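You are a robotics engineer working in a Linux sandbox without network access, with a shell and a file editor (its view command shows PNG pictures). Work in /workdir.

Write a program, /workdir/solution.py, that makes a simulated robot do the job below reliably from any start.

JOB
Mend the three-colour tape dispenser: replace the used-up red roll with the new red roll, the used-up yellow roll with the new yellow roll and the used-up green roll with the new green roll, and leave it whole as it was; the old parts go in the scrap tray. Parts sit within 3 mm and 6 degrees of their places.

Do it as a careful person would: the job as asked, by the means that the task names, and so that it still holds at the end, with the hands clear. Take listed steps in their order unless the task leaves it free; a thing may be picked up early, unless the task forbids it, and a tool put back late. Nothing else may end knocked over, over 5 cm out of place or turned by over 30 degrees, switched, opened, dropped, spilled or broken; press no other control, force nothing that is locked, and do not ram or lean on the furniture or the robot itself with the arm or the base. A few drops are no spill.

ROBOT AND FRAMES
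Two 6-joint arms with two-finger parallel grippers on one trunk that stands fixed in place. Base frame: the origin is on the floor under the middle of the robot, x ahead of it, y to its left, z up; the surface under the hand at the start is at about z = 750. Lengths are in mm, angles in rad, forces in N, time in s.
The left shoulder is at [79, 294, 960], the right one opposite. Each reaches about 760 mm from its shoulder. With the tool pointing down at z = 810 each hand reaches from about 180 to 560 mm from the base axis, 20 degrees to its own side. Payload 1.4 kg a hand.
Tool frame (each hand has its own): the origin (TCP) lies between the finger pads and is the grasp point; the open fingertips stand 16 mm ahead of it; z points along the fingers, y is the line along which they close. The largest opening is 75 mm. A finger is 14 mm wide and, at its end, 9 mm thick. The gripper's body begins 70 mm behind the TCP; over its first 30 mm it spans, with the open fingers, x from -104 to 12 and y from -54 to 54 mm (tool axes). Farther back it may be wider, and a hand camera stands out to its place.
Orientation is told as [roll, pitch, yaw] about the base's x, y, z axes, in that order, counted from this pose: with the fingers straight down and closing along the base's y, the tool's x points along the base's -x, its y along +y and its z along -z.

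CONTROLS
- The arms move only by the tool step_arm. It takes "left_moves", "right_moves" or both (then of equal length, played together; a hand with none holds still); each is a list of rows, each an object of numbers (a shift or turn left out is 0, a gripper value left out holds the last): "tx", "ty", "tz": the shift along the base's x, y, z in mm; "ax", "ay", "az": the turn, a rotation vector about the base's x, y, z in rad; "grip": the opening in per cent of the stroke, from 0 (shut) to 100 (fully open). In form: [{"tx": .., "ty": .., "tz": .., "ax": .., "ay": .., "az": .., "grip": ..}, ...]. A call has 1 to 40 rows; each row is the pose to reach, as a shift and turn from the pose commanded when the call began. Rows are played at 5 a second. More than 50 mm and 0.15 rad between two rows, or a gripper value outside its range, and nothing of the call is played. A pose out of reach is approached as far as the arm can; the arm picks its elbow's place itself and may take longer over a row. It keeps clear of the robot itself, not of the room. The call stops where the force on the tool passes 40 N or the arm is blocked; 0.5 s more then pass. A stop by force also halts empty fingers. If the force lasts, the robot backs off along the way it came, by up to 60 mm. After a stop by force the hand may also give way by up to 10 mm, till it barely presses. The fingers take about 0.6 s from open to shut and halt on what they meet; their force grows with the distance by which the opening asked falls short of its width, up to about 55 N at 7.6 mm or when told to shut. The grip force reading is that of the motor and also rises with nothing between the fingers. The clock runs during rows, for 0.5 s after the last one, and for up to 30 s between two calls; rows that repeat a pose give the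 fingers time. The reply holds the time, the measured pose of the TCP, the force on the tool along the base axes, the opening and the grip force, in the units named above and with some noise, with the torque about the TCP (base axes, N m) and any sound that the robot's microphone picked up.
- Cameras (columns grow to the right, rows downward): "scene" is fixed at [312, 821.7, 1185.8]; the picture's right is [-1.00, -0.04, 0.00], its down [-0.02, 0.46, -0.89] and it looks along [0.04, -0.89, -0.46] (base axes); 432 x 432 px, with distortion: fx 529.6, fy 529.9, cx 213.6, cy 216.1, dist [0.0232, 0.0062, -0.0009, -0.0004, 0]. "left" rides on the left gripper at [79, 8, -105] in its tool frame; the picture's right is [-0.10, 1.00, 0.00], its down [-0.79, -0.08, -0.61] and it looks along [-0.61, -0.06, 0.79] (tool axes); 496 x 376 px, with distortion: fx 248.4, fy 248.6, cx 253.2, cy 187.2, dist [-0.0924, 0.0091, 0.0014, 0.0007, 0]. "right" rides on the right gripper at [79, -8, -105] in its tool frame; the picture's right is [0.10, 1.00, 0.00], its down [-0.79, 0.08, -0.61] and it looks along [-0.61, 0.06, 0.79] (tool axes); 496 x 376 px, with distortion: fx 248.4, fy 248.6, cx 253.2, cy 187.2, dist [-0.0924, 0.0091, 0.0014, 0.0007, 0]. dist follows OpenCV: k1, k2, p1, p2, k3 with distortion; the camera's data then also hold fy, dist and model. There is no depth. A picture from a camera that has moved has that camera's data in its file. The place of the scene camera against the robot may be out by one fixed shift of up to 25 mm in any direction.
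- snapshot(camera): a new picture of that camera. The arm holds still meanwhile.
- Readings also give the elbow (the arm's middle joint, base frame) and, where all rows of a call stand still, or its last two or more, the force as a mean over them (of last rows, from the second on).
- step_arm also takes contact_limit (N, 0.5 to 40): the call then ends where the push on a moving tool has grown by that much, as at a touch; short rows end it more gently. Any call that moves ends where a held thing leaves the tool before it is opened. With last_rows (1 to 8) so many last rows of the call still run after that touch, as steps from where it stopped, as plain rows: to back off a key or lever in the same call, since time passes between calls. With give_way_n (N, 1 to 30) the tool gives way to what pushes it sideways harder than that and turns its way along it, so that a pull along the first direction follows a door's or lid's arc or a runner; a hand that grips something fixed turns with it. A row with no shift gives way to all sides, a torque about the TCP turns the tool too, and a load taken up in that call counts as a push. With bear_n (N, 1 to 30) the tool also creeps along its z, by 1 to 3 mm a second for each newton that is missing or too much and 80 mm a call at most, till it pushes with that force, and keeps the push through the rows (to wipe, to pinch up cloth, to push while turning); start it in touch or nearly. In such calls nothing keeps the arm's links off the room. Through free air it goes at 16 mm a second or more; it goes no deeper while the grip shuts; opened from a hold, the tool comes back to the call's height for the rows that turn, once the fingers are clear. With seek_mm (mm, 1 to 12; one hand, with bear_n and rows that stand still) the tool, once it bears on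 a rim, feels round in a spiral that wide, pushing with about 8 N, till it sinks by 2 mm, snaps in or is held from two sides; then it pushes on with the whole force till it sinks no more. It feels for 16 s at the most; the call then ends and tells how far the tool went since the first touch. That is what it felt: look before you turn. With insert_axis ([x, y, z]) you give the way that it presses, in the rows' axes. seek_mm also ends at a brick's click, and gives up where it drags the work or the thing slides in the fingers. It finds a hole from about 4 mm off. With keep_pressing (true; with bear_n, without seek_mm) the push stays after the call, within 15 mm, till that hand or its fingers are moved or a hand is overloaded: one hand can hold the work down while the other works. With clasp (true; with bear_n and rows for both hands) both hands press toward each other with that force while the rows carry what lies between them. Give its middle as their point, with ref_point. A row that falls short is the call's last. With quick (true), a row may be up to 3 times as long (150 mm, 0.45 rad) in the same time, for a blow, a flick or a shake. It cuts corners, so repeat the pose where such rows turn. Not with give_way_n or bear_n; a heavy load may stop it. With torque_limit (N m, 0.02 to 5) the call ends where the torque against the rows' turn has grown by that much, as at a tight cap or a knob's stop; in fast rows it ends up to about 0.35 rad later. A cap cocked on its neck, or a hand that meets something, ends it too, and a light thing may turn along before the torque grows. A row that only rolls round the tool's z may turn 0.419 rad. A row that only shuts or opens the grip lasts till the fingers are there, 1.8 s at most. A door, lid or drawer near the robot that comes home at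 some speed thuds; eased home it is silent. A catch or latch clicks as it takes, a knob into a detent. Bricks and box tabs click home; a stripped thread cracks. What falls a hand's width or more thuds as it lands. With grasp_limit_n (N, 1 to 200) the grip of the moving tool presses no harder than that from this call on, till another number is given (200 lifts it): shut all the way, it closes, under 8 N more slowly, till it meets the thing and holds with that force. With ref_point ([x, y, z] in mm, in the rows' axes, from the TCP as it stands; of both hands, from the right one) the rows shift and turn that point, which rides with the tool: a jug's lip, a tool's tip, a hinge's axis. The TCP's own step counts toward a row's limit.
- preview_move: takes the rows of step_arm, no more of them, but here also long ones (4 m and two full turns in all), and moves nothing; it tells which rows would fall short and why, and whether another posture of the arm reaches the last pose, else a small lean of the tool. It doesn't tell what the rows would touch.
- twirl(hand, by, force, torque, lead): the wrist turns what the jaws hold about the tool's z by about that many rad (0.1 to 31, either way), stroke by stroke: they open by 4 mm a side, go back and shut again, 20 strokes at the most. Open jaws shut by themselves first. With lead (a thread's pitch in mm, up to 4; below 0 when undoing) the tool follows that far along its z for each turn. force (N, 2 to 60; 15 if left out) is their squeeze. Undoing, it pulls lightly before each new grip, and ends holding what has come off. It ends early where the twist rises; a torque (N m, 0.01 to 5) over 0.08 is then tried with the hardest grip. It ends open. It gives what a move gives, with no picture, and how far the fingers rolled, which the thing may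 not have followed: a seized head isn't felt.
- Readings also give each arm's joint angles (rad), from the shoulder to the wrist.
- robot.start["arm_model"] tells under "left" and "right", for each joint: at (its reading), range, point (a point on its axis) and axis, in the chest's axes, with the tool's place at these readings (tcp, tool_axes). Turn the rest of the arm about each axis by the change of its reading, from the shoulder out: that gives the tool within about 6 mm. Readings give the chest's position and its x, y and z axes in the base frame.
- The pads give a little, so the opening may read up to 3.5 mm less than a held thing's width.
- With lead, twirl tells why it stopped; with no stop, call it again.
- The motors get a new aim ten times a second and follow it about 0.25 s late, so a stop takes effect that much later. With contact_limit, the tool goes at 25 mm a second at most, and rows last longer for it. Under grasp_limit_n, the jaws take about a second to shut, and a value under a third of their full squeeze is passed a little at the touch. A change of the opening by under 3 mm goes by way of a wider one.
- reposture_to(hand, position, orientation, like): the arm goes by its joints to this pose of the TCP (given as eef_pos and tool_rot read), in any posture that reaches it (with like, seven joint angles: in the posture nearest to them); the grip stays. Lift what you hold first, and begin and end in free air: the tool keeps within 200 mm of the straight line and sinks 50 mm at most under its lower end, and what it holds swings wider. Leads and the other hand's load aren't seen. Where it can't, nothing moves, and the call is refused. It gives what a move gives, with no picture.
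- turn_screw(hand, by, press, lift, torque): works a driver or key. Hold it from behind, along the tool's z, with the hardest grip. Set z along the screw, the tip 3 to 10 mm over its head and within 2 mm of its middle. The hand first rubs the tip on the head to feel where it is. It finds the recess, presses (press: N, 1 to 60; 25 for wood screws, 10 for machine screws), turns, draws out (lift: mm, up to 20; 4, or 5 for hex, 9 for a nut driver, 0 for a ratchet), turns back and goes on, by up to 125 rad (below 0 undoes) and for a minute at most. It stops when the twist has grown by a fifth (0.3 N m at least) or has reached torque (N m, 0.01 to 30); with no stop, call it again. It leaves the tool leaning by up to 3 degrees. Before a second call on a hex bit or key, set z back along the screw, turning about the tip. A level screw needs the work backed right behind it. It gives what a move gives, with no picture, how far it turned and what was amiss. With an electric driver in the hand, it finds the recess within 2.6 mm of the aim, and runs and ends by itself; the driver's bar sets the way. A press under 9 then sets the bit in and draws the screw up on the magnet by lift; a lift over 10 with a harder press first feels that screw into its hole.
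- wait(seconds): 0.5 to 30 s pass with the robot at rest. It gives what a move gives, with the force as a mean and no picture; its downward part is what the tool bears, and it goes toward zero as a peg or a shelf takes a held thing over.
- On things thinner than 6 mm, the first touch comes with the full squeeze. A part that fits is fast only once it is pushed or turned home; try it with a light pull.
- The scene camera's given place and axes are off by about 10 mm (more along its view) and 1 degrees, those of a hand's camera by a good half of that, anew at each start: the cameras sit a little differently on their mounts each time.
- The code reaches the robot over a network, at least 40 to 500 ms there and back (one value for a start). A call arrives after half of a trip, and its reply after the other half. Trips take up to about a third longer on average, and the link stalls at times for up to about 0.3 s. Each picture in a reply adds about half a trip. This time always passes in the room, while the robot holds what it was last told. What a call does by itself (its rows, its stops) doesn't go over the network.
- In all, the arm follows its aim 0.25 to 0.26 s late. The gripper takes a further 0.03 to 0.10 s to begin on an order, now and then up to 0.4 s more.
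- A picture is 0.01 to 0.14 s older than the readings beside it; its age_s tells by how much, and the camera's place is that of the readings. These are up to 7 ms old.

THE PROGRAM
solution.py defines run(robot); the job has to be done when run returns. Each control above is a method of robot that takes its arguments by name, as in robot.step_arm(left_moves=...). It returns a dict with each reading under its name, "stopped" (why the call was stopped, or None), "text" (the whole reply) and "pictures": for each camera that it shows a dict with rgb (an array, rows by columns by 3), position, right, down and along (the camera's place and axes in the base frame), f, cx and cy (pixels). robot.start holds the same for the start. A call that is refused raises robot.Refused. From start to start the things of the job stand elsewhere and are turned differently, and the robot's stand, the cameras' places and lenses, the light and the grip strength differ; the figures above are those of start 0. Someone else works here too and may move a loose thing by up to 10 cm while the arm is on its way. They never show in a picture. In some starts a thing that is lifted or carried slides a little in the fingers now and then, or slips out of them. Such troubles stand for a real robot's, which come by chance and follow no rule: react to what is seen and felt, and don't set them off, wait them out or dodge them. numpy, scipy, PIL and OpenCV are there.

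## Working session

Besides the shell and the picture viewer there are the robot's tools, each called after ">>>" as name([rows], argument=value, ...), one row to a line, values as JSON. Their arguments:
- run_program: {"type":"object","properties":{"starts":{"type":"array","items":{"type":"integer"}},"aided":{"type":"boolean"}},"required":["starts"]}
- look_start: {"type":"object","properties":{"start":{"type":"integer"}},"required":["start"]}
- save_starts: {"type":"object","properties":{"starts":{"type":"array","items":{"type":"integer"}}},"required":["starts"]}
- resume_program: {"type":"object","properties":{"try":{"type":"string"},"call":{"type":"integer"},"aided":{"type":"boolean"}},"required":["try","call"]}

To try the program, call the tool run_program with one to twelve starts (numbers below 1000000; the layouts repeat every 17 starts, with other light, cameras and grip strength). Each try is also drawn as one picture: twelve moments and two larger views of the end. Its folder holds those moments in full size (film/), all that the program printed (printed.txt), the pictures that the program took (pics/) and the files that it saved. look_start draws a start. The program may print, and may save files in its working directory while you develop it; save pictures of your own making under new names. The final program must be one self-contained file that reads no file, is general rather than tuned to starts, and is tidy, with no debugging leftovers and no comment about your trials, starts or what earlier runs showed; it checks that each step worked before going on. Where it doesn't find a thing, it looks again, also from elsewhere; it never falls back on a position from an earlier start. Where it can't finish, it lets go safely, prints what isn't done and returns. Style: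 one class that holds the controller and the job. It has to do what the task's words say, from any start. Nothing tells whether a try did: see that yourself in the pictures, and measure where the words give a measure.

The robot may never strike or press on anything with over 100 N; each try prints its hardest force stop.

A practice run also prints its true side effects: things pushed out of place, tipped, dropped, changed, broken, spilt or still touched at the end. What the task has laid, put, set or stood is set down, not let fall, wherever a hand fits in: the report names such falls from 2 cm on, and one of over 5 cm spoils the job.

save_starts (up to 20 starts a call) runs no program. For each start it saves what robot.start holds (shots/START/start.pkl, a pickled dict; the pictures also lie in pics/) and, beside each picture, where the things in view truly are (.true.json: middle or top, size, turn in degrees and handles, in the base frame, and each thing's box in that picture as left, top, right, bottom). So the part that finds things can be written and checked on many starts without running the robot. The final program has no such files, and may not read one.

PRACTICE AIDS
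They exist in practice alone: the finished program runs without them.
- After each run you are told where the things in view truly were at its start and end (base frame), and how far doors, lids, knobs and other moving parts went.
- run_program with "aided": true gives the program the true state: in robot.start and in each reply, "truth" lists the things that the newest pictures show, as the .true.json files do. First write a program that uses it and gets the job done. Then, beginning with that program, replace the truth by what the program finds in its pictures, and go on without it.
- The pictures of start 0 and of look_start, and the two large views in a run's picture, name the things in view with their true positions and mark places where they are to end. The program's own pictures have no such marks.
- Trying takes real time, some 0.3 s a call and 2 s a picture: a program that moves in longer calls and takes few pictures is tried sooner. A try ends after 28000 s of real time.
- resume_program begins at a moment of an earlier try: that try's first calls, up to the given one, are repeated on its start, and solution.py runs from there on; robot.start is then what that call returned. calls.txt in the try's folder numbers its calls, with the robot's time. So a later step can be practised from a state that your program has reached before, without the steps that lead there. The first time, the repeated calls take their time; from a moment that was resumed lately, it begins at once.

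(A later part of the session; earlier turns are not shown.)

```bash
cd /workdir; cat src/e_robot.py
```

```text
# ------------------------------------------------------------------------------------ the robot

REACH_MARGIN = 0.1
SAFE_HEIGHT = TABLE + 105
DOWN = np.diag([-1.0, 1.0, -1.0])
BACK = np.array([-0.42, 0.0, -0.91])
TERM_DOUBT = np.radians([2, 2, 2, 2, 2, 2, 0, 0.3, 0.4, 2, 2, 2, 0, 0, 0, 0.4, 0.4, 0.4])
STANDS_OUT = PIN - HALF
SPARE = 14
HOVER = 48
TRIES = 7
CORE_GRIPS = [in_hand(tilt, along, 9) for tilt, along in
              ((113, -1), (-67, -1), (119, 0), (-74, 1), (125, 2), (106, -2), (-61, -2), (-55, -4))]
ROLL_GRIPS = [in_hand(tilt, along, 9) for tilt, along in
              ((113, -1.5), (-67, 0.5), (119, -0.5), (-74, 3), (125, 1.5), (106, -3.5))]
DRUM_GRIPS = [in_hand(tilt, -6, 10) for tilt in (113, -67, 124, -77, 103, -56)]
TOP_GRIPS = [in_hand(tilt, 0, 12) for tilt in (15, 9, 24, 0, 31, -9, 38, -18)]
COLLAR_GRIPS = [in_hand(tilt, HALF, 16.7 + 0.135 * abs(tilt)) for tilt in (24, 17, 31, 9, 38, 0, -9)]
PUSH_GRIPS = [in_hand(17, SPINDLE, 16)]
ALL_AXES = [apply(spin(Z, heading) @ spin(Y, tilt), Z)
            for tilt, count in ((0, 1), (30, 8), (58, 12), (89.9, 16), (122, 12), (153, 8))
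            for heading in np.arange(count) * 360 / count]
ROLLED = np.array([spin(X, degrees) for degrees in range(0, 360, 5)])
IN_THE_AIR = np.array([shift((x, y, TABLE + 155)) @ spin(Z, heading) @ spin(Y, -rise)
                       for x in (330, 400) for y in (-130, -50, 30, 110)
                       for heading in range(0, 360, 15) for rise in (20, 40, 60)])


class Trouble(Exception):
    """A step did not go as it should."""


class Mender:
    """Both arms, what they know of the desk, and the job."""

    def __init__(self, robot):
        self.robot, start = robot, robot.start
        chest = pose(np.transpose(start["chest axes"]), start["chest position"])
        self.hands = [Record(name=name, arm=make_arm(start["arm_model"][name], chest), held=None,
                             lead=np.zeros(6), camera=nominal_camera(name), terms=slice(18 * k, 18 * k + 18))
                      for k, name in enumerate(SIDE)]
        self.left, self.right = self.hands
        self.left.other, self.right.other = self.right, self.left
        # The keeper works at the bay; the helper draws, threads and pushes the spindle.
        self.keeper, self.helper = self.hands
        self.read(start)
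        for hand in self.hands:
            hand.mount = inverse(hand.read) @ make_view(start["pictures"][hand.name]).camera
        # The joint errors of both arms and the dispenser's x, y and heading, with their covariance.
        self.belief = np.zeros(39)
        self.doubt = np.diag(np.r_[TERM_DOUBT, TERM_DOUBT, 50, 50, 0.3] ** 2)
        self.dispenser = self.tray = None
        self.cores = {c: make_thing(f"used-up {c} roll", c, CORE, 12, 0) for c in COLOURS}
        self.rolls = {c: make_thing(f"new {c} roll", c, ROLL, 18, None) for c in COLOURS}
        self.spindles = {c: make_thing(f"spindle of the {c} roll", c, DRUM, 22, 0) for c in COLOURS}
        self.things = [*self.cores.values(), *self.rolls.values(), *self.spindles.values()]
        self.bays = dict(self.cores)
        # By the desk's cells: how surely bare it is, where close views show edges, where fingers met something.
        self.bare, self.edges, self.bumps = np.zeros((3, *CELLS.shape[:2]))
        self.sounds, self.caught = "", 0

    # ---------------------------------------------------------------------------- moving

    def read(self, reply):
        for hand in self.hands:
            rotation = Rotation.from_euler("xyz", reply[hand.name + "_tool_rot"]).as_matrix() @ DOWN
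            hand.read = pose(rotation, reply[hand.name + "_eef_pos"])
            hand.q, hand.width = solve(hand.arm, hand.read), reply[hand.name + "_gripper_width"]

    def errors(self, hand, q):
        return joint_errors(self.belief[hand.terms], joint_loads(hand.arm, q))

    def tool(self, hand, q=None):
        """Where the tool truly is at these joint readings, as far as is known."""
        q = hand.q if q is None else q
        return forward(hand.arm, q + self.errors(hand, q))[0]

    def joints_for(self, hand, T):
        """The joint readings at which the tool truly has this pose, and their margin."""
        true = solve(hand.arm, T)
        q = true - self.errors(hand, true - self.errors(hand, true))
        return np.clip(q, *hand.arm.range.T), min(margin(hand.arm, true), margin(hand.arm, q))

    def reaches(self, hand, T, rise=0):
        """Whether the hand can have this pose and rise straight from it, clear of the trunk."""
        for height in np.linspace(0, rise, 3 if rise else 1):
            q, room = self.joints_for(hand, shift(Z * height) @ T)
            if room < REACH_MARGIN or not self.clear_of_trunk(hand, q):
                return False
        return True

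    def clear_of_trunk(self, hand, q):
        return all(clearance(apply(T, hand_points()), TRUNK) > room
                   for T, room in ((forward(hand.arm, q)[0], 13), (self.tool(hand, q), 3)))

    def send(self, hand, path, opening=None, **options):
        """Play poses, given as they are to be read, as rows."""
        base, count = hand.read, int(np.ceil(len(path) / np.ceil(len(path) / 20)))
        for first in range(0, len(path), count):
            rows = [dict(zip(("tx", "ty", "tz", "ax", "ay", "az"), difference(T, base).tolist()))
                    for T in path[first:first + count]]
            if opening is not None:
                rows[0]["grip"] = float(min(100, 100 * opening / STROKE))
            try:
                reply = self.robot.step_arm(**{hand.name + "_moves": rows}, **options)
            except self.robot.Refused as reason:
                raise Trouble(f"a move of the {hand.name} arm was refused: {reason}") from reason
            self.read(reply)
            heard = str(reply.get("heard", ""))
            self.sounds += heard
            if hand.held and "pop" in heard:
                hand.held.fast = False
            if reply["stopped"]:
                hand.lead = np.zeros(6)
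                raise Trouble(f"the {hand.name} arm stopped: {reply['stopped']}")
            base = path[first:first + count][-1]
        if "out of reach" not in reply["text"]:
            hand.lead = hand.lead + difference(base, hand.read)

    def ease(self, hand):
        """Take back what the command has run ahead of a hand that something held up."""
        lead = norm(hand.lead[:3])
        if lead > 11:
            backs = np.linspace(0, hand.lead * (5 / lead - 1), int(max(lead / 20, norm(hand.lead[3:]) / 0.1)) + 2)
            self.send(hand, [pose(turn(back[3:]) @ hand.read[:3, :3], hand.read[:3, 3] + back[:3]) for back in backs[1:]])

    def line(self, hand, T, step=15, opening=None):
        """Move straight to a true pose."""
        goal = forward(hand.arm, self.joints_for(hand, T)[0])[0]
        distance, turning = apart(hand.read, goal)
        count = int(max(distance / step, turning / 0.1)) + 1
        self.send(hand, [blend(hand.read, goal, (k + 1) / count) for k in range(count)], opening)

    def settle(self, hand, T, within=1.0, tries=4):
        """Work off what the joints' friction leaves of the way; tell whether that succeeded."""
        share, before = 1.0, np.zeros(3)
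        for _ in range(tries):
            miss = difference(T, self.tool(hand))[:3]
            if norm(miss) < within:
                break
            share, before = share / 2 if miss @ before < 0 else share, miss
            self.line(hand, blend(self.tool(hand), T, share), 3)
        return apart(self.tool(hand), T)[0] < within + 2

    def approach(self, hand, T, gaps, way=Z):
        """Come toward a pose from one side, mending the course at each gap and never going back."""
        for gap in gaps:
            left = (self.tool(hand)[:3, 3] - T[:3, 3]) @ way
            self.line(hand, shift(way * min(gap, left)) @ T, 4 + max(gap, 0) / 5)

    def lower_into(self, hand, T, gaps, mouth):
        """Lower a held thing gently into an opening; it must get nearer than `mouth` to its place."""
        self.approach(hand, T, gaps)
        self.caught = self.caught + 1 if self.tool(hand)[2, 3] - T[2, 3] > mouth else 0
        if self.caught:
            raise Trouble(f"the {hand.held.name} is caught on an edge")

    def aside(self):
        """How far to aim off the middle of an opening after the thing was caught on its edge."""
        return (0, -1.5, 1.5)[self.caught % 3]

    def withdraw(self, hand, way=Z, distance=50):
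        self.ease(hand)
        self.line(hand, shift(way * distance) @ self.tool(hand), 10)

    def lowest(self, hand, T):
        return min(apply(T, hand_points())[:, 2].min(), apply(T, Z * 15)[2] - (30 if hand.held else 0))

    def joint_path(self, hand, stops):
        """Joint readings from stop to stop, near enough to each other for rows."""
        path = []
        for a, b in zip(stops, stops[1:]):
            poses = [forward(hand.arm, q)[0] for q in np.linspace(a, b, 13)]
            steps = np.array([apart(A, B) for A, B in zip(poses, poses[1:])])
            path += list(np.linspace(a, b, int(12 * (steps / (32 if hand.held else 42, 0.13)).max()) + 2)[1:])
        return path

    def travel(self, hand, T, opening=None):
        """Go to a pose by the joints, above everything on the desk."""
        now = self.tool(hand)
        if norm(now[:2, 3] - T[:2, 3]) < 25 and apart(now, T)[1] < 0.6:
            return self.line(hand, T, 25, opening)
        goal, room = self.joints_for(hand, T)
        if room < 0:
            raise Trouble(f"a place is out of the {hand.name} arm's reach")
        for extra in (0, 25, 50, 80, 120):
            stops = []
            for end, q in ((now, hand.q), (T, goal)):
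                rise = max(0, SAFE_HEIGHT - self.lowest(hand, end)) + extra
                outward = (end[:3, 3] - hand.arm.points[0]) * (1, 1, 0)
                way = Z + unit(outward) * np.interp(norm(outward), (230, 280, 460, 540), (0.4, 0, 0, -0.5))
                stops.append(self.joints_for(hand, shift(way * rise) @ end)[0] if rise else q)
            way = [(q, self.tool(hand, q)) for q in np.linspace(*stops, 16)]
            walled = [in_side_walls(apply(P, hand_points()), now, T).sum() for _, P in way]
            gaps = [hands_apart(P, STROKE, self.tool(hand.other), hand.other.width) for _, P in way]
            if max(walled) <= max(walled[0], walled[-1]) and min(gaps) >= min(gaps[0], gaps[-1], 25) and all(
                    self.lowest(hand, P) > SAFE_HEIGHT - 12 and self.clear_of_trunk(hand, q) for q, P in way):
                break
        path = self.joint_path(hand, [hand.q, *stops, goal])
        self.send(hand, [forward(hand.arm, q)[0] for q in path], opening)
        if not self.settle(hand, T, 12, 2):
            raise Trouble(f"the {hand.name} hand did not get where it should")
        hand.lead = np.zeros(6)

    def park(self, hand):
        side = SIDE[hand.name]
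        T = shift((300, 400 * side, 990)) @ spin(Z, 20 * side) @ pose(DOWN) @ spin(Y, -10)
        if apart(self.tool(hand), T)[0] > 30:
            self.travel(hand, T)

    def open(self, hand, opening):
        self.ease(hand)
        hand.held = None
        self.send(hand, [hand.read], opening)

    def shut(self, hand, force, width):
        """Grip gently, and tell by the opening whether the fingers hold something of this width."""
        self.send(hand, [hand.read], 0, grasp_limit_n=force)
        return -3.5 < hand.width - width < 0.6

    def take(self, hand, thing, place):
        """Note that the hand holds a thing which was at this place."""
        hand.held, hand.gripped, hand.meetings = thing, hand.width, 0
        hand.holds = self.between_pads(inverse(self.tool(hand)) @ place, True)
        thing.place, thing.done = None, False
        if self.bays[thing.colour] is thing:
            self.bays[thing.colour] = None

    @staticmethod
    def between_pads(T, centred=False):
        """The nearest pose that the pads allow to a round thing, with its y along the tool's."""
        axis = T[:3, 0] * (1, 0, 1)
        return axis_pose(T[:3, 3] * (1, not centred, 1), axis, np.cross(axis, Y))
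```

```bash
cd /workdir; cat src/f_see.py
```

```text
    # ---------------------------------------------------------------------------- seeing

    def view_from(self, hand, picture):
        view = make_view(picture)
        view.hand, view.width = hand, hand.width
        view.q = solve(hand.arm, view.camera @ inverse(hand.mount))
        view.other = (hand.other.q, hand.other.width)
        return self.placed(view)

    def placed(self, view):
        """Give a hand's view its true place, and the hands that block it."""
        hand = view.hand
        view.camera = self.tool(hand, view.q) @ hand.camera
        other = inverse(view.camera) @ self.tool(hand.other, view.other[0])
        view.solids = (moved(inverse(hand.camera), hand_solids(view.width, 1.0)[:3])
                       + moved(other, hand_solids(view.other[1], 1.5)) + moved(inverse(view.camera), TRUNK[:1]))
        return view

    def snap(self, hand):
        return self.view_from(hand, self.robot.snapshot(camera=hand.name)["pictures"][hand.name])

    def look(self, hand):
        """Take a picture; measure what the hand holds, and learn the arm's errors where possible."""
        view = self.snap(hand)
        hand.q, hand.read, hand.lead = view.q, forward(hand.arm, view.q)[0], np.zeros(6)
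        blocked = []
        if hand.held:
            self.measure_held(hand, view)
            blocked = moved(inverse(hand.camera) @ hand.holds, solids_of(hand.held))
        view.solids += blocked
        view.dispenser = self.dispenser is not None and self.spot_dispenser(view, self.dispenser)
        if view.dispenser:
            self.learn(view, view.dispenser)
            self.placed(view).solids += blocked + moved(view.dispenser.T, DISPENSER_SOLIDS)
            self.dispenser = view.camera @ view.dispenser.T
        return view

    def measure_held(self, hand, view):
        """See how a thing lies between the pads; it may have slid or swung, or its spindle may have."""
        thing, fits = hand.held, []
        for swing in (0, -15, 15, -30, 30):
            guess = inverse(hand.camera) @ shift(Z * 10) @ spin(Y, swing) @ shift(Z * -10) @ hand.holds
            fits.append(fit(view, model_of(thing), guess, 12 if swing else 8, 0.15))
            if fits[0].score > 0.7:
                break
        found = max(fits, key=lambda f: f.score + 0.15 * (f is fits[0]))
        found.spindle = before = thing.spindle
        if found.score < 0.6 and thing.radius > DRUM and before is not None:
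            fits, masks = [], paint_masks(view, thing.colour)
            for spindle in (0, 3, 6, 10, STANDS_OUT, None):
                fits.append(fit(view, round_model(thing.colour, thing.radius, spindle), found.T, 8, 0.15))
                fits[-1].spindle = spindle
                fits[-1].paint = paint_match(view, masks, parts_of(thing.radius, spindle), fits[-1].T)
            found = likeliest([f for f in fits if f.score > found.score + 0.15]) or found
        if found.score > 0.55:
            hand.holds = self.between_pads(hand.camera @ found.T)
            self.note_spindle(thing, found.spindle, self.tool(hand))
        if thing.spindle is None and before is not None:
            raise Trouble(f"the spindle has fallen out of the {thing.name}")

    def note_spindle(self, thing, spindle, place):
        if spindle is None and thing.spindle is not None:
            self.spindles[thing.colour].hint = place[:3, 3]
        thing.spindle, thing.fast = spindle, thing.fast and spindle == 0

    def measure(self, view, model, guess, slack, play, keep=3):
        found = fit(view, model, inverse(view.camera) @ guess, slack, play, keep)
        found.place = view.camera @ found.T
        return found

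    def best(self, view, model, guesses, slack, play, score, count):
        """The best of the fits from several guesses, if it is good enough."""
        fits = [self.measure(view, model, guess, slack, play, 2) for guess in guesses]
        return max((f for f in fits if f.score > score and f.count > count),
                   key=lambda f: f.score * f.count, default=None)

    def dispenser_model(self, _eye):
        filled = [moved(shift(X * BAY[colour]), solids_of(thing)) for colour, thing in self.bays.items() if thing]
        return DISPENSER_EDGES, sum(filled, DISPENSER_SOLIDS)

    def spot_dispenser(self, view, expected=None):
        found = None
        if expected is not None:
            found = self.best(view, self.dispenser_model, [expected], 10, 0.05, 0.66, 120)
        return found or self.best(view, self.dispenser_model, dispenser_guesses(view), 15, 0.08, 0.66, 200)

    def spot_tray(self, view):
        return self.best(view, tray_model, tray_guesses(view), 20, 0.06, 0.7, 45)

    def strange(self, view, thing, places):
        """The places that the view cannot owe to the dispenser's labels or to other known things."""
        if thing.radius == DRUM:
            known = [(self.place_of(other)[:3, 3], 26) for other in self.things
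                     if other is not thing and other.spindle is not None and self.place_of(other) is not None]
        else:
            known = [(apply(self.bay(thing.colour), label), 6) for label in LABELS]
            twin = (self.cores if thing.radius == ROLL else self.rolls)[thing.colour]
            known += [] if self.place_of(twin) is None else [(self.place_of(twin)[:3, 3], twin.radius)]
        eye = view.camera[:3, 3]
        return [place for place in places
                if all(norm(np.cross(at - eye, unit(place - eye))) > radius for at, radius in known)]

    def spot(self, view, thing, near, axes=ALL_AXES):
        """Find a thing however it has come to rest, with its spindle at home, pushed out or lost."""
        states = [thing.spindle] if thing.spindle is None or thing.radius == DRUM else [0, STANDS_OUT, None]
        places = sorted(self.strange(view, thing, patches(view, thing)), key=lambda place: norm(place - near))
        eye, back, masks, fits = view.camera[:3, 3], inverse(view.camera), paint_masks(view, thing.colour), []
        for place, spindle in product(places[:4], states):
            parts, model = parts_of(thing.radius, spindle), round_model(thing.colour, thing.radius, spindle)
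            starts = []
            for axis, floor in product(axes, (TABLE, TABLE + 14, TABLE + AXLE_HEIGHT)):
                at = eye + (place - eye) * (floor + resting_height(parts, axis) - eye[2]) / (place[2] - eye[2])
                if self.on_dispenser(at, 10 if floor > TABLE else -10) == (floor > TABLE):
                    if spindle is not None or axis[2] >= 0:
                        starts += sweep(view, model, back @ axis_pose(at, axis, X + Y / 3), 14, 1, rough=True)
            for start in sorted(starts, key=lambda start: -start.score)[:6]:
                found = track(view, model, start.T, 8, 0.25 if len(axes) > 1 else 0.05)
                found.paint = paint_match(view, masks, parts, found.T)
                found.place, found.spindle = view.camera @ found.T, spindle
                fits.append(found)
        self.fits = fits
        return likeliest(fits)

    def on_dispenser(self, points, border=0):
        return (np.abs(apply(inverse(self.dispenser), points)[..., :2] - (0, 23)) < np.add((89, 77), border)).all(-1)

    def learn(self, view, found):
        """Update the joint errors from a sight of the dispenser, which stands level on the desk."""
        hand, loads = view.hand, joint_loads(view.hand.arm, view.q)
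        moved_since = np.diag(np.r_[np.zeros(36), 60, 60, 0.4] ** 2)
        for doubt in (self.doubt, self.doubt + moved_since):
            belief = self.belief
            for _ in range(3):
                tool, points, axes = forward(hand.arm, view.q + joint_errors(belief[hand.terms], loads))
                seen = tool @ hand.camera @ found.T
                stands = pose(turn(Z * belief[38]), (*belief[36:38], TABLE + AXLE_HEIGHT))
                miss = difference(seen, stands)
                J = np.r_[np.cross(axes, seen[:3, 3] - points).T, axes.T]
                H = np.zeros((6, 39))
                H[:, hand.terms] = np.c_[J, J * loads, J * np.tanh(loads / 0.1)]
                H[[0, 1, 5], [36, 37, 38]] = -1
                axes = np.kron(np.eye(2), (tool @ hand.camera)[:3, :3])
                S = (H @ doubt @ H.T + 4 * axes @ found.spread @ axes.T + J @ J.T * 0.0015 ** 2
                     + np.diag(np.repeat([0.5, 0.003], 3) ** 2))
                surprise = H @ (belief - self.belief) - miss
                gain = doubt @ H.T @ np.linalg.inv(S)
                belief = self.belief + gain @ surprise
            if surprise @ np.linalg.solve(S, surprise) < 40:
                self.belief, self.doubt = belief, doubt - gain @ S @ gain.T
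                return

    def viewpoints(self, hand, target, distances):
        """Poses of a hand, high above the desk, from which its camera sees a point over the fingers."""
        heading = target - hand.arm.points[0]
        for yaw, lean, side in sorted(lattice((90, 45), (25, 25), (20, 20)).tolist(), key=norm):
            for distance in distances:
                T = (spin(Z, np.degrees(np.arctan2(heading[1], heading[0])) + yaw) @ pose(DOWN)
                     @ spin(X, side) @ spin(Y, -lean - 5))
                T = shift(target - apply(T @ hand.camera, unit([0, -0.3, 1]) * distance)) @ T
                far_aside = in_side_walls(apply(T, hand_points())).any()
                crowded = norm(T[:2, 3] - self.tool(hand.other)[:2, 3]) < 260
                if self.lowest(hand, T) > SAFE_HEIGHT and not (far_aside or crowded) and self.reaches(hand, T):
                    yield T

    def look_around(self, point):
        """Views from above, first of a point and then ever farther from it; then all from elsewhere."""
        targets = sorted(lattice((130, 130), (420, 210), (0, 1)) + (400, 0, TABLE), key=lambda p: norm(p - point))
        for skip in (0, 12):
            for target in [np.r_[point[:2], TABLE]] + targets:
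                for hand in sorted(self.hands, key=lambda h: norm(h.arm.points[0] - target) + 150 * bool(h.held)):
                    self.park(hand.other)
                    poses = list(islice(self.viewpoints(hand, target, (270, 340)), skip + 1))
                    if poses:
                        self.travel(hand, poses[-1])
                        yield self.look(hand)
                        break

    def locate(self, view, thing):
        """Note where a view shows a resting thing, and what has become of its spindle."""
        expected, found = thing.place, None
        if expected is not None:
            upright = expected[2, 0] > 0.99
            if upright:
                expected = axis_pose(expected[:3, 3], Z, expected[:3, 2])
            found = self.measure(view, model_of(thing), expected, 16, 0.03 if upright else 0.15)
            found.spindle, thing.hint = thing.spindle, expected[:3, 3]
        if not (found and found.score > 0.62 and found.count > 30):
            found = self.spot(view, thing, thing.hint)
        if not found:
            return False
        axis = found.place[:3, 0] * (-1 if found.spindle is None and found.place[2, 0] < -0.5 else 1)
        thing.place = axis_pose(found.place[:3, 3], axis, Z + X / 9 if expected is None else expected[:3, 2])
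        self.note_spindle(thing, found.spindle, thing.place)
        if thing.radius > DRUM and thing.fast and self.in_bay(thing.colour, thing.place):
            self.bays[thing.colour], thing.place = thing, None
        return True

    def search(self, thing):
        """Find a thing whose place is not known."""
        for view in self.look_around(thing.hint) if thing.missed < 2 else ():
            self.note_bare(view)
            if self.locate(view, thing):
                return
        thing.missed += 1
        raise Trouble(f"the {thing.name} is nowhere to be seen")

    def find_tray(self):
        for view in self.look_around(self.left.arm.points[0] + X * 330 if self.tray is None else self.tray[:3, 3]):
            found = self.spot_tray(view)
            if found:
                return self.note_tray(view, found)
        raise Trouble("the scrap tray is nowhere to be seen")

    def follow_tray(self, view):
        found = self.measure(view, tray_model, self.tray, 20, 0.03)
        if found.score > 0.6:
            return self.note_tray(view, found)
        self.find_tray()
        raise Trouble("the scrap tray was not where it had been")

    def note_tray(self, view, found):
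        """Note where the scrap tray is, and what lies in it."""
        before, along = self.tray, found.place[:3, 0] * (1, 1, 0)
        self.tray = axis_pose(found.place[:3, 3], along if before is None or along @ before[:3, 0] > 0 else -along, Z)
        self.tray[2, 3] = (self.tray[2, 3] + TABLE) / 2
        for core in self.cores.values():
            if core.done:
                core.place = self.tray @ inverse(before) @ core.place
                found = self.measure(view, model_of(core), core.place, 16, 0.15)
                if found.score > 0.62 and found.count > 30:
                    core.place = found.place

    def calibrate(self, hand, views):
        """Look at the dispenser from unlike postures, to place the camera and learn the joints' errors."""
        middle = apply(self.dispenser, (0, 23, 0))
        choices = [(T, self.joints_for(hand, T)[0]) for T in self.viewpoints(hand, middle, (230, 320))]
        for _ in range(min(4, len(choices))):
            T, _ = max(choices, key=lambda c: min(norm((c[1] - v.q) * (2, 2, 1, 1, 1, 0.5)) for v in views))
            self.travel(hand, T)
            views.append(self.snap(hand))
        self.park(hand)
        views.append(self.snap(hand))
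        fits = []
        for view in views:
            view.solids = []
            fits.append(fit(view, finger_model(view.width), inverse(hand.camera), 14, 0.008))
        fits = sorted(fits, key=lambda f: -f.score * f.count)[:3]
        hand.camera = inverse(blend(blend(fits[0].T, fits[1].T, 0.5), fits[-1].T, 1 / 3))
        for view in views:
            found = self.spot_dispenser(self.placed(view), self.dispenser)
            if found:
                self.learn(view, found)
                self.dispenser = self.placed(view).camera @ found.T

    def note_bare(self, view):
        seen, bare = bare_cells(view)
        self.bare = np.clip(self.bare + 4.0 * bare - seen, -4, 8)

    def note_edges(self, view, thing):
        """Note what a close view shows beside a thing, where fingers might land."""
        view.solids = view.solids + moved(inverse(view.camera) @ thing.place, solids_of(thing))
        seen, sharp = sharp_cells(view)
        seen &= cells_near(thing.place[:3, 3], 70)
        self.edges[seen] = sharp[seen]

    def survey(self):
        """Find the dispenser, calibrate both arms on it, and note what else the views show."""
        pictures = self.robot.start["pictures"]
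        views = {hand.name: [self.view_from(hand, pictures[hand.name])] for hand in self.hands}
        first = chain(views["right"], views["left"], [make_view(pictures["scene"])], self.look_around(X * 400))
        found = next(filter(None, map(self.spot_dispenser, first)), None)
        if not found:
            raise Trouble("the dispenser is nowhere to be seen")
        self.dispenser = found.place
        self.belief[36:] = *found.place[:2, 3], np.arctan2(found.place[1, 0], found.place[0, 0])
        self.park(self.left)
        for hand in (self.right, self.left):
            self.calibrate(hand, views[hand.name])
        views = [self.placed(view) for view in views["left"] + views["right"]]

        def surest(fits):
            found = max(filter(None, fits), key=lambda f: f.score ** 2 * f.count / f.T[2, 3], default=None)
            return found and found.place
        tray = surest(self.spot_tray(view) for view in views)
        self.tray = None if tray is None else axis_pose((*tray[:2, 3], TABLE), tray[:3, 0] * (1, 1, 0), Z)
        for roll in self.rolls.values():
            roll.place = surest(self.spot(view, roll, roll.hint, [Z]) for view in views)
        for view in views:
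            self.note_bare(view)
```

```bash
cd /workdir; cat src/g_plan.py
```

```text
    # ---------------------------------------------------------------------------- planning

    def bay(self, colour):
        return self.dispenser @ shift(X * BAY[colour])

    def in_bay(self, colour, place):
        """Whether both pins lie in the slots, the right way round and within 3 mm along them.
        Toward the collar's side the wall itself stops the roll well within that."""
        local = inverse(self.bay(colour)) @ place
        return -3 < local[0, 3] < 5 and norm(local[1:3, 3]) < 4.5 and angle(local[:3, 0], X) < 6

    def place_of(self, thing):
        return self.bay(thing.colour) if self.bays[thing.colour] is thing else thing.place

    def holder(self, thing):
        return next((hand for hand in self.hands if hand.held is thing), None)

    def relief(self, but=None):
        """How high things other than the dispenser may stand on each cell of the desk."""
        heights = np.where(self.bare > 0, 0.0, 35.0)
        cells = np.dstack([CELLS, np.full(heights.shape, TABLE)])
        heights[self.on_dispenser(cells, 11)] = 12
        if self.tray is not None:
            beyond = (np.abs(apply(inverse(self.tray), cells)[..., :2]) - TRAY.half).max(2)
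            heights[beyond < 10] = TRAY.rim
            heights[beyond < -10] = 0
        if but and but.place is not None:
            heights[cells_near(but.place[:3, 3], max(but.radius, 20) + 11)] = 0
            heights[(bridged(self.edges) | (self.bumps > 0)) & ~cells_near(but.place[:3, 3], but.radius + 1)] = 35
        for thing in self.things:
            if thing.place is not None and thing is not but:
                heights[cells_near(thing.place[:3, 3], max(thing.radius, 20) + 6)] = 2 * (thing.place[2, 3] - TABLE) + 4
        return np.maximum(heights, 1.5 * cv2.GaussianBlur(heights, (0, 0), 3))

    @staticmethod
    def crowding(T, width, heights):
        """How much of a hand that closes on this width dips into what may stand on the desk."""
        points = apply(T, np.r_[hand_points(width + SPARE), hand_points(width)])
        below = heights[cell_of(points)]
        return np.maximum(0, TABLE + below + 4 - points[:, 2])[below > 1].sum() / 5

    def plan(self, hand, place, grips, width, heights):
        """The reachable tool pose, with one of these grips on a round thing at this place, that
        keeps the hand clearest of all around it and the arm most at ease; None if there is none."""
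        outline, walls = hand_points(width + SPARE), moved(self.dispenser, DISPENSER_SOLIDS)
        floor, options = min(TABLE + TRAY.floor, place[2, 3] - max(HALF, width / 2 * norm(place[:2, 0]))), []
        surroundings = place[:3, 3] + lattice((40, 20), (0, 1), (0, 1))
        for rank, grip in enumerate(grips):
            poses = place @ ROLLED[::1 if from_side(grip) else 3] @ inverse(grip)
            for T, q, raised in zip(poses, solve(hand.arm, poses), solve(hand.arm, shift(Z * HOVER) @ poses)):
                if T[2, 2] > -0.6 or abs(T[2, 1]) > 0.5 or margin(hand.arm, q) < REACH_MARGIN:
                    continue
                points = apply(T, outline)
                room = clearance(points, walls)
                if room > -1.5 and points[:, 2].min() > floor + 1:
                    eye = apply(T, hand.camera[:3, 3]) + Z * HOVER
                    hidden = (entry(surroundings - eye, moved(shift(-eye), TRUNK)[0]) < 1).mean()
                    strain = (15 * abs(q[5]) + np.interp(min(q[2], raised[2]), (0.4, 0.8, 1.1), (260, 36, 0))
                              + 200 * max(0, 0.3 - margin(hand.arm, q)))
                    cost = (self.crowding(T, width, heights) + strain + 12 * rank + 25 * max(0, 5 - room)
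                            + 150 * abs(T[2, 1]) + 4 * max(0, 25 - clearance(points, TRUNK)) + 300 * hidden
                            + 12 * in_side_walls(points, place).sum())
                    options.append(Record(T=T, grip=grip, width=width, room=room, cost=cost))
        options.sort(key=lambda option: option.cost)
        return next((option for option in options if self.reaches(hand, option.T, 45)), None)

    def plan_pick(self, hand, thing, grips):
        return self.plan(hand, self.place_of(thing), grips, 2 * thing.radius, self.relief(thing))

    def plan_thread(self, roll, grips):
        return self.plan(self.helper, roll.place @ shift(X * STANDS_OUT), grips, 2 * COLLAR, self.relief(roll))

    def plan_seat(self, roll, grips):
        return self.plan(self.keeper, self.bay(roll.colour), grips, 2 * ROLL, self.relief())

    @staticmethod
    def good_grips(planner, roll, grips):
        """The grips with which a later step is about as easy as it can be, the best first."""
        plans = [plan for plan in (planner(roll, [grip]) for grip in grips) if plan]
        costs = [plan.cost + 2 * rank for rank, plan in enumerate(plans)]
        return [plans[k].grip for k in np.argsort(costs) if costs[k] < min(costs) + 40]

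    def share_work(self, roll):
        """Choose which hand is to work at a roll's bay; it had best reach the scrap tray too."""
        costs = []
        for self.keeper, self.helper in (self.hands, self.hands[::-1]):
            seat = self.plan_seat(roll, ROLL_GRIPS)
            thread = roll.place is not None and self.plan_thread(roll, COLLAR_GRIPS)
            far = self.tray is None or norm(self.tray[:2, 3] - self.keeper.arm.points[0][:2]) > 610
            costs.append((seat.cost if seat else 999) + (min(thread.cost, 60) if thread else 60)
                         + (0 if self.keeper is self.porter() else 110 if far else 25))
        self.keeper, self.helper = self.hands if costs[0] <= costs[1] else self.hands[::-1]

    def porter(self, core=None):
        """The hand that holds a used-up roll if it reaches the scrap tray, or else the one by the tray."""
        holder = core and self.holder(core)
        if holder and self.tray is not None and self.scrap_spot(holder) is not None:
            return holder
        return self.left if self.tray is None or self.tray[1, 3] > -30 else self.right

    @staticmethod
    def rests(hand, point, headings):
        """The poses in which what a hand holds can be set down on a point."""
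        radius, steep = hand.held.radius, abs(hand.holds[2, 0])
        lying = [shift(point + Z * (radius + (radius == DRUM))) @ spin(Z, heading) for heading in headings]
        standing = [axis_pose(point + Z * (PIN if radius == DRUM else HALF), Z, X)]
        return lying * int(steep < 0.85) + standing * int(steep > 0.5)

    def scrap_spot(self, hand):
        """A free place in the scrap tray for what a hand holds, in the tray's frame; None if there is none."""
        heights, options = self.relief(), []
        others = [core.place[:2, 3] for core in self.cores.values() if core.place is not None]
        for point in lattice((52, 26), (26, 26), (0, 1)) + Z * TRAY.floor:
            room = min([norm(apply(self.tray, point)[:2] - other) for other in others], default=99)
            for place in self.rests(hand, point, range(0, 360, 45)) if room > 36 else ():
                plan = self.plan(hand, self.tray @ place, [hand.holds], 2 * CORE, heights)
                if plan:
                    options.append((plan.cost - min(room, 70) - 0.3 * abs(point[0]), place))
        return cheapest(options)

    def bare_places(self, hands, radius):
        """Points of the desk with free room round them and near these hands, the best first."""
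        room = cv2.distanceTransform(np.uint8(self.relief() < 15), cv2.DIST_L2, 5) * CELL
        room[self.on_dispenser(np.dstack([CELLS, np.full(room.shape, TABLE)]), radius + 15)] = 0
        stretch = np.max([np.linalg.norm(CELLS - hand.arm.points[0][:2], axis=2) for hand in hands], 0)
        merit = np.minimum(room, 65) - 0.25 * np.maximum(stretch - 450, 0) - 0.5 * np.maximum(310 - CELLS[..., 0], 0)
        merit[(room < radius + 8) | (CELLS[..., 0] < 240) | (np.abs(CELLS[..., 1]) > 340)] = -np.inf
        if self.tray is not None:
            merit[cells_near(self.tray[:3, 3], 100)] = -np.inf
        while merit.max() > -np.inf:
            point = np.r_[CELLS[np.unravel_index(merit.argmax(), merit.shape)], TABLE]
            merit[cells_near(point, 30)] = -np.inf
            yield point

    def free_spot(self, hand):
        """A bare place for what a hand holds; if it can be, where the hand that will need it can take it."""
        thing, heights = hand.held, self.relief()
        user = (self.keeper, self.side_grips(thing)[:2]) if from_side(hand.holds) else (self.helper, TOP_GRIPS[:3])
        if thing.radius == CORE and thing.spindle is None:
            user = self.porter(), user[1]
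        for grips in ([(hand, [hand.holds]), user], [(hand, [hand.holds])]):
            options = []
            for rank, point in enumerate(islice(self.bare_places([h for h, _ in grips], thing.radius), 15)):
                for place in self.rests(hand, point, range(0, 360, 30)):
                    plans = [self.plan(h, place, choice, 2 * thing.radius, heights) for h, choice in grips]
                    if all(plans):
                        options.append((sum(plan.cost for plan in plans) + 10 * rank, place))
                if options and min(cost for cost, _ in options) < 50 + 20 * rank:
                    break
            if options:
                return cheapest(options)
        raise Trouble(f"there is no free place for the {thing.name}")

    @staticmethod
    def side_grips(thing):
        return {DRUM: DRUM_GRIPS, CORE: CORE_GRIPS, ROLL: ROLL_GRIPS}[thing.radius]

    @staticmethod
    def end_grips(thing):
        return COLLAR_GRIPS if thing.radius == DRUM else TOP_GRIPS

    def meeting(self, holder, grips, width):
        """Where in the air to hold a thing, and the other hand's pose in that thing's frame for one
        of these grips, with the fingers of both hands between each other. None if they don't fit,
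        or if that has been tried twice with this hold."""
        if holder.meetings > 1:
            return None
        taker, own, pairs = holder.other, inverse(holder.holds), {}
        for rank, grip in enumerate(grips):
            for T in ROLLED @ inverse(grip):
                if abs(T[:3, 1] @ own[:3, 1]) < 0.5:
                    room = min(hands_apart(own, holder.width, T, width + spare) for spare in (0, SPARE))
                    kind = (np.cross(T[:3, 1], own[:3, 1])[0] > 0, grip[0, 0] > 0)
                    if room > 0.8 and min(room, 6) - rank > pairs.get(kind, [-np.inf])[0]:
                        pairs[kind] = min(room, 6) - rank, T
        now = self.tool(holder) @ holder.holds
        places = np.r_[(IN_THE_AIR[:, None] @ ROLLED[::3]).reshape(-1, 4, 4), [now]]
        heights = cv2.blur(self.relief(), (25, 25))[cell_of(places[:, :3, 3])]
        corners, options = np.concatenate(hand_parts(STROKE)), []
        for room, T in pairs.values():
            poses = [(holder, places @ own), (taker, places @ T), (taker, places @ T @ shift(BACK * 80))]
            ease = np.min([margin(hand.arm, solve(hand.arm, P)) for hand, P in poses], 0)
            low = np.min([(P[:, 2, :3] @ corners.T).min(1) + P[:, 2, 3] for _, P in poses], 0)
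            spread = sum(SIDE[hand.name] * (P[:, 1, :3] @ hand.arm.wrist + P[:, 1, 3]) for hand, P in poses[:2])
            merit = (100 * np.minimum(ease, 0.5) + 0.15 * np.minimum(spread, 200) + 8 * room - 0.5 * heights
                     - 10 * (poses[0][1][:, 2, 2] + poses[1][1][:, 2, 2]) + 3 * (places[:, :3, :3] * now[:3, :3]).sum((1, 2)))
            merit[-1] += 20
            merit[(ease < REACH_MARGIN) | (low < SAFE_HEIGHT) | (spread < 60) | (places[:, 2, 0] < 0.2)] = -np.inf
            options += [(merit[k], places[k], T) for k in np.argsort(-merit)[:20] if merit[k] > -np.inf]
        plans = []
        for merit, place, T in options:
            if self.reaches(holder, place @ own) and all(
                    self.reaches(taker, place @ T @ shift(BACK * gap)) for gap in (0, 80)):
                read = [forward(hand.arm, self.joints_for(hand, place @ P)[0])[0] for hand, P in ((holder, own), (taker, T))]
                plans.append(Record(place=place, T=T, merit=merit + 6 * min(0, bodies_apart(*read) - 2)))
        return max(plans, key=lambda plan: plan.merit, default=None)
```

```bash
cd /workdir; cat src/h_job.py
```

```text
    # ---------------------------------------------------------------------------- handling

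    def sight(self, hand, thing):
        """Look at a resting thing, and note where it is now."""
        view = self.look(hand)
        if self.bays[thing.colour] is thing:
            self.need_dispenser(view)
        elif not self.locate(view, thing):
            thing.place = None
            raise Trouble(f"the {thing.name} is not where it was")
        elif thing.place is not None and not self.in_tray(thing):
            self.note_edges(view, thing)

    def need_dispenser(self, view):
        if not view.dispenser:
            self.recover()
            if not any(other.dispenser for other in self.look_around(self.dispenser[:3, 3])):
                raise Trouble("the dispenser is nowhere to be seen")
            raise Trouble("the dispenser was not where it had been")

    def over(self, hand, thing, planner, opening=None):
        """Go above a resting thing and look at it; gives the plan, fitted to what was seen."""
        self.park(hand.other)
        plan = planner()
        for attempt in range(4):
            if not plan:
                raise Trouble(f"the {thing.name} is out of the {hand.name} hand's reach")
            before = self.place_of(thing)
            self.travel(hand, shift(Z * HOVER) @ plan.T, opening)
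            self.sight(hand, thing)
            change, heights, fresh = self.place_of(thing) @ inverse(before), self.relief(thing), planner()
            plan.T = change @ plan.T
            stayed = apart(self.place_of(thing), before)[0] < 18 and norm(turn_of(change)) < 0.2
            gain = fresh and self.crowding(plan.T, plan.width, heights) - self.crowding(fresh.T, plan.width, heights)
            if stayed and (not fresh or gain < 40 or attempt > 1):
                return plan
            plan = fresh
        raise Trouble(f"the {thing.name} does not stay in its place")

    def pick(self, hand, thing, grips):
        width = 2 * thing.radius
        plan = self.over(hand, thing, lambda: self.plan_pick(hand, thing, grips), width + SPARE)
        self.approach(hand, plan.T, (26, 14, 6, 0))
        self.settle(hand, plan.T, 1.2, 3)
        if apart(self.tool(hand), plan.T)[0] > 5 or not self.shut(hand, thing.force, width):
            for side in (-1, 1) if hand.width > width else ():
                self.bumps[cells_near(apply(plan.T, (0, side * (thing.radius + 8), 12)), 7)] = 1
            raise Trouble(f"the {hand.name} hand does not get hold of the {thing.name}")
        self.take(hand, thing, self.place_of(thing))
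        if thing.spindle and not from_side(hand.holds):
            thing.spindle = 0
        self.withdraw(hand)
        self.look(hand)

    def above(self, hand, place):
        """Carry a thing to above a place and look; gives the place as the hand will have it."""
        self.park(hand.other)
        plan = self.plan(hand, place, [hand.holds], hand.width, self.relief())
        if not plan:
            raise Trouble(f"a place is out of the {hand.name} hand's reach")
        self.travel(hand, shift(Z * 55) @ plan.T)
        return plan.T @ plan.grip, self.look(hand)

    def put_down(self, hand, place):
        thing, standing = hand.held, place[2, 0] > 0.9
        self.approach(hand, place @ inverse(hand.holds), (26, 14, 6, 1))
        if standing and thing.radius > DRUM and thing.spindle is not None:
            self.settle(hand, shift(Z * 1.5) @ place @ inverse(hand.holds), 3, 2)
            thing.spindle, thing.fast = STANDS_OUT, False
        self.open(hand, hand.width + SPARE)
        thing.place = None if standing and thing.radius == DRUM else place
        thing.hint, thing.shifted = place[:3, 3], True
        self.withdraw(hand)

    def set_aside(self, hand):
        """Set a thing down on the bare desk. A spindle cannot stand, so it is first taken from the side."""
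        if hand.held.radius == DRUM and not from_side(hand.holds) and self.hand_over(hand, DRUM_GRIPS):
            hand = hand.other
        self.put_down(hand, self.above(hand, self.free_spot(hand))[0])

    def meet(self, holder, plan, opening):
        """Bring the free hand to what the other holds; gives that thing's place."""
        taker, thing = holder.other, holder.held
        holder.meetings += 1
        if max(apart(plan.place, self.tool(holder) @ holder.holds)) > 0.01:
            self.park(taker)
            self.travel(holder, plan.place @ inverse(holder.holds))
            self.look(holder)
        place = self.tool(holder) @ holder.holds
        way = (place @ plan.T)[:3, :3] @ BACK
        self.travel(taker, shift(way * 80) @ place @ plan.T, opening)
        for gaps, slack in (((), 16), ((45, 26), 5)):
            self.approach(taker, place @ plan.T, gaps, way)
            found = self.measure(self.look(taker), model_of(thing), place, slack, 0.04)
            if found.score > 0.5:
                place = found.place
            elif not gaps:
                raise Trouble(f"the {taker.name} hand does not see the {thing.name}")
        self.approach(taker, place @ plan.T, (19, 12, 6, 0), way)
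        self.settle(taker, place @ plan.T, 1.5, 2)
        return place

    def back_off(self, hand):
        self.withdraw(hand, self.tool(hand)[:3, :3] @ BACK, 80)

    def hand_over(self, giver, grips):
        """Pass a thing to the other hand, if that can take it with one of these grips."""
        taker, thing = giver.other, giver.held
        width = girth(thing, grips[0])
        plan = not taker.held and self.meeting(giver, grips, width)
        if not plan:
            return False
        place = self.meet(giver, plan, width + SPARE)
        if not self.shut(taker, thing.force, width):
            raise Trouble(f"the {taker.name} hand closed to {taker.width} mm at the {thing.name}")
        self.take(taker, thing, place)
        self.open(giver, giver.width + 10)
        self.back_off(giver)
        self.look(taker)
        return True

    def obtain(self, thing, hand, grips, suits):
        """Get a thing into a hand with a grip that suits, by way of the other hand or the desk if need be."""
        other = hand.other
        if not grips:
            raise Trouble(f"no grip on the {thing.name} will do")
        for _ in range(7):
            if hand.held is thing and suits(hand.holds):
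                return
            if other.held is thing and not hand.held:
                if not self.hand_over(other, grips):
                    self.set_aside(other)
                continue
            taker, choice = (hand, None) if hand.held else self.taker_for(thing, hand, grips)
            if not taker.held:
                self.pick(taker, thing, choice)
            elif not (taker.held is thing and self.hand_over(taker, self.counter_grips(thing, taker.holds))):
                self.set_aside(taker)
        raise Trouble(f"the {hand.name} hand does not get a good grip on the {thing.name}")

    def counter_grips(self, thing, grip):
        return self.end_grips(thing) if from_side(grip) else self.side_grips(thing)

    def taker_for(self, thing, hand, grips):
        """Which hand should pick a thing up, and how, if it is wanted in this hand with these grips."""
        if self.place_of(thing) is None:
            self.search(thing)
        counter, every = self.counter_grips(thing, grips[0]), self.side_grips(thing) + self.end_grips(thing)
        for taker, choice in ((hand, grips), (hand.other, counter[:3]), (hand.other, counter),
                              (hand, every), (hand.other, every)):
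            if self.plan_pick(taker, thing, choice):
                return taker, choice
        thing.hint, thing.place = self.place_of(thing)[:3, 3], None
        raise Trouble(f"the {thing.name} lies where neither hand can take it")

    # ---------------------------------------------------------------------------- the job

    def ready_roll(self, roll):
        """Make sure that a new roll stands where the helper can work on it with ease."""
        holder = self.holder(roll)
        if not holder:
            if roll.place is None:
                self.search(roll)
            if roll.place[2, 0] > 0.98 and self.plan_thread(roll, COLLAR_GRIPS):
                easy = self.plan_pick(self.helper, roll, TOP_GRIPS[:3])
                if roll.shifted or easy and easy.cost < 80:
                    return
            holder = min(self.hands, key=lambda hand: getattr(self.plan_pick(hand, roll, TOP_GRIPS), "cost", np.inf))
        self.obtain(roll, holder, TOP_GRIPS, lambda grip: not from_side(grip))
        self.set_aside(holder)

    def draw_spindle(self, colour):
        """The keeper lifts the used-up roll out of its bay; the helper draws the spindle from it."""
        core, spindle, roll = self.cores[colour], self.spindles[colour], self.rolls[colour]
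        keeper, hand = self.keeper, self.helper
        self.ready_roll(roll)
        self.obtain(core, keeper, CORE_GRIPS, from_side)
        plan = self.meeting(keeper, self.good_grips(self.plan_thread, roll, COLLAR_GRIPS), 2 * COLLAR)
        if not plan:
            self.set_aside(keeper)
            raise Trouble(f"the fingers do not fit round the collar of the {spindle.name}")
        place = self.meet(keeper, plan, 2 * COLLAR + 12)
        for back in (1.5, 3, 5, None):
            if self.shut(hand, core.force, 2 * COLLAR):
                break
            if back is None or hand.width < 2 * COLLAR:
                raise Trouble(f"the {hand.name} hand closed to {hand.width} mm at the {spindle.name}")
            self.open(hand, 2 * COLLAR + 10)
            self.settle(hand, place @ shift(X * back) @ plan.T, 0.8)
        self.shut(hand, spindle.force, 2 * COLLAR)
        self.take(hand, spindle, place @ shift(X * core.spindle))
        start = self.tool(hand)
        for distance in (24, 60):
            self.line(hand, shift(place[:3, 0] * distance) @ start, 4)
        core.spindle = None
        self.look(keeper)

    def scrap(self, colour):
        """Lay the used-up roll in the scrap tray, and see that it is there."""
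        core = self.cores[colour]
        if self.tray is None:
            self.find_tray()
        if core.place is None and not self.holder(core):
            self.search(core)
        if not self.in_tray(core):
            hand = self.porter(core)
            self.obtain(core, hand, CORE_GRIPS + TOP_GRIPS, lambda grip: True)
            place = self.scrap_spot(hand)
            if place is None:
                self.find_tray()
                raise Trouble("no free place in the scrap tray is in reach")
            place, view = self.above(hand, self.tray @ place)
            place = inverse(self.tray) @ place
            self.follow_tray(view)
            place = self.tray @ place
            if any(other.done and apart(other.place, place)[0] < 34 for other in self.cores.values()):
                raise Trouble("the place in the scrap tray is taken")
            self.put_down(hand, place)
            self.sight(hand, core)
        core.done = self.in_tray(core)

    def in_tray(self, thing):
        if thing.place is None or self.tray is None:
            return False
        local = apply(inverse(self.tray), thing.place[:3, 3])
        return (np.abs(local[:2]) < TRAY.half - 8).all() and local[2] < 35

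    def thread(self, colour):
        """Put the spindle into the new roll, nose first, till its pin stands on the desk."""
        hand, spindle, roll = self.helper, self.spindles[colour], self.rolls[colour]
        self.ready_roll(roll)
        self.obtain(spindle, hand, self.good_grips(self.plan_thread, roll, COLLAR_GRIPS),
                    lambda grip: self.plan_thread(roll, [grip]))
        plan = self.over(hand, roll, lambda: self.plan_thread(roll, [hand.holds]))
        attitude, aside = (plan.T @ plan.grip)[:3, :3], unit(plan.T[:3, 0] * (1, 1, 0)) * self.aside()

        def aim():
            return pose(attitude, roll.place[:3, 3] + Z * STANDS_OUT + aside) @ inverse(hand.holds)
        self.approach(hand, aim(), (38, 29))
        self.sight(hand, roll)
        self.lower_into(hand, aim(), (25, 22, 19, 16, 12, 6, 1), 5.5)
        self.open(hand, 2 * COLLAR + SPARE)
        roll.spindle = STANDS_OUT
        self.withdraw(hand, distance=30)

    def push_home(self, roll):
        """The helper's fingertips push on the collar till the spindle snaps into the roll."""
        plan = self.meeting(self.keeper, PUSH_GRIPS, 0)
        if not plan:
            self.set_aside(self.keeper)
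            raise Trouble(f"the spindle in the {roll.name} is out of reach")
        plan.T, self.sounds = shift(X * (roll.spindle + 2)) @ plan.T, ""
        place = self.meet(self.keeper, plan, 11)
        for depth in range(8, 45 + int(roll.spindle), 7):
            if "snap" not in self.sounds:
                self.line(self.helper, place @ shift(X * -depth) @ plan.T, 4)
        roll.spindle, roll.fast = 0, True
        self.back_off(self.helper)
        self.look(self.keeper)

    def seat(self, colour):
        """Lower the new roll with its spindle into the bay, and see that it sits there."""
        hand, roll = self.keeper, self.rolls[colour]
        self.obtain(roll, hand, self.good_grips(self.plan_seat, roll, ROLL_GRIPS),
                    lambda grip: self.plan_seat(roll, [grip]))
        if not roll.fast:
            return self.push_home(roll)
        before = self.bay(colour)
        place, view = self.above(hand, before)
        self.need_dispenser(view)
        if apart(before, self.bay(colour))[0] > 15:
            raise Trouble("the dispenser is not where it was")

        def aim(along):
            return self.bay(colour) @ shift(X * along) @ inverse(before) @ place @ inverse(hand.holds)
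        # The spindle enters midway between the walls, and then leans its collar toward one of them.
        midway = (NOSE - SPINDLE) / 2 + self.aside()
        self.approach(hand, aim(midway), (46, 38))
        self.look(hand)
        self.lower_into(hand, aim(midway), (33, 29, 25, 21, 15, 14), 19)
        self.lower_into(hand, aim(0.5), (9, 4, 0, 0), 8)
        if not roll.fast:
            raise Trouble(f"the spindle has come loose in the {roll.name}")
        self.open(hand, 2 * ROLL + 12)
        self.bays[colour] = roll
        self.withdraw(hand)
        self.inspect(roll, self.look(hand))

    def inspect(self, roll, view):
        """See whether a new roll sits in its bay within 3 mm and 6 degrees."""
        bay = self.bay(roll.colour)
        found = self.measure(view, model_of(roll), bay, 10, 0.1)
        roll.done = found.score > 0.5 and self.in_bay(roll.colour, found.place)
        if not roll.done:
            self.bays[roll.colour], roll.hint = None, bay[:3, 3]
            roll.place = found.place if found.score > 0.5 else None
            raise Trouble(f"the {roll.name} does not sit in its bay")

    def recover(self):
        """After trouble: feel what the hands still hold, and get them clear."""
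        for hand in self.hands:
            with suppress(Exception):
                self.send(hand, [hand.read] * 3)
        for hand in self.hands:
            if hand.held and hand.width < hand.gripped - 6:
                hand.held.hint, hand.held = self.tool(hand)[:3, 3], None
        for hand in sorted(self.hands, key=lambda hand: bool(hand.held)):
            core = hand.held and self.cores[hand.held.colour]
            if core and hand.held.radius == DRUM and core.spindle is not None:
                hand.held = None if hand.other.held is core else core
            with suppress(Exception):
                if not hand.held:
                    self.open(hand, min(hand.width + 12, STROKE))
                if apart(self.tool(hand), self.tool(hand.other))[0] < 70:
                    self.back_off(hand)
                elif self.lowest(hand, self.tool(hand)) < TABLE + 60:
                    self.withdraw(hand)

    def attempt(self, step, *arguments):
        """Take a step, and recover if it fails; tell whether it worked."""
        try:
            step(*arguments)
        except Exception as trouble:
            print(trouble)
            self.recover()
            return False
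        return True

    def renew(self, colour):
        """Take the steps that one colour still needs, each up to a few times."""
        core, roll, tries = self.cores[colour], self.rolls[colour], Counter()
        self.share_work(roll)
        while not (core.done and roll.done):
            if core.spindle is not None:
                step = self.draw_spindle
            elif not core.done and tries[self.scrap] < TRIES and (not self.helper.held or self.porter(core).held is core):
                step = self.scrap
            else:
                step = self.thread if roll.spindle is None else self.seat
            tries[step] += 1
            if tries[step] > TRIES or roll.done and step != self.scrap:
                return
            self.attempt(step, colour)

    def let_go(self):
        """Set down whatever the hands still hold, and take them away."""
        for hand in self.hands * 2:
            if hand.held:
                self.attempt(self.set_aside, hand)
            self.attempt(self.park, hand)

    def mend(self):
        if self.attempt(self.survey):
            for colour in COLOURS * 2:
                self.attempt(self.renew, colour)
                self.let_go()
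        for thing in [*self.cores.values(), *self.rolls.values()]:
            if not thing.done:
                print(f"Not done: the {thing.name} is not in {'its bay' if thing.radius == ROLL else 'the scrap tray'}.")


def run(robot):
    Mender(robot).mend()
```

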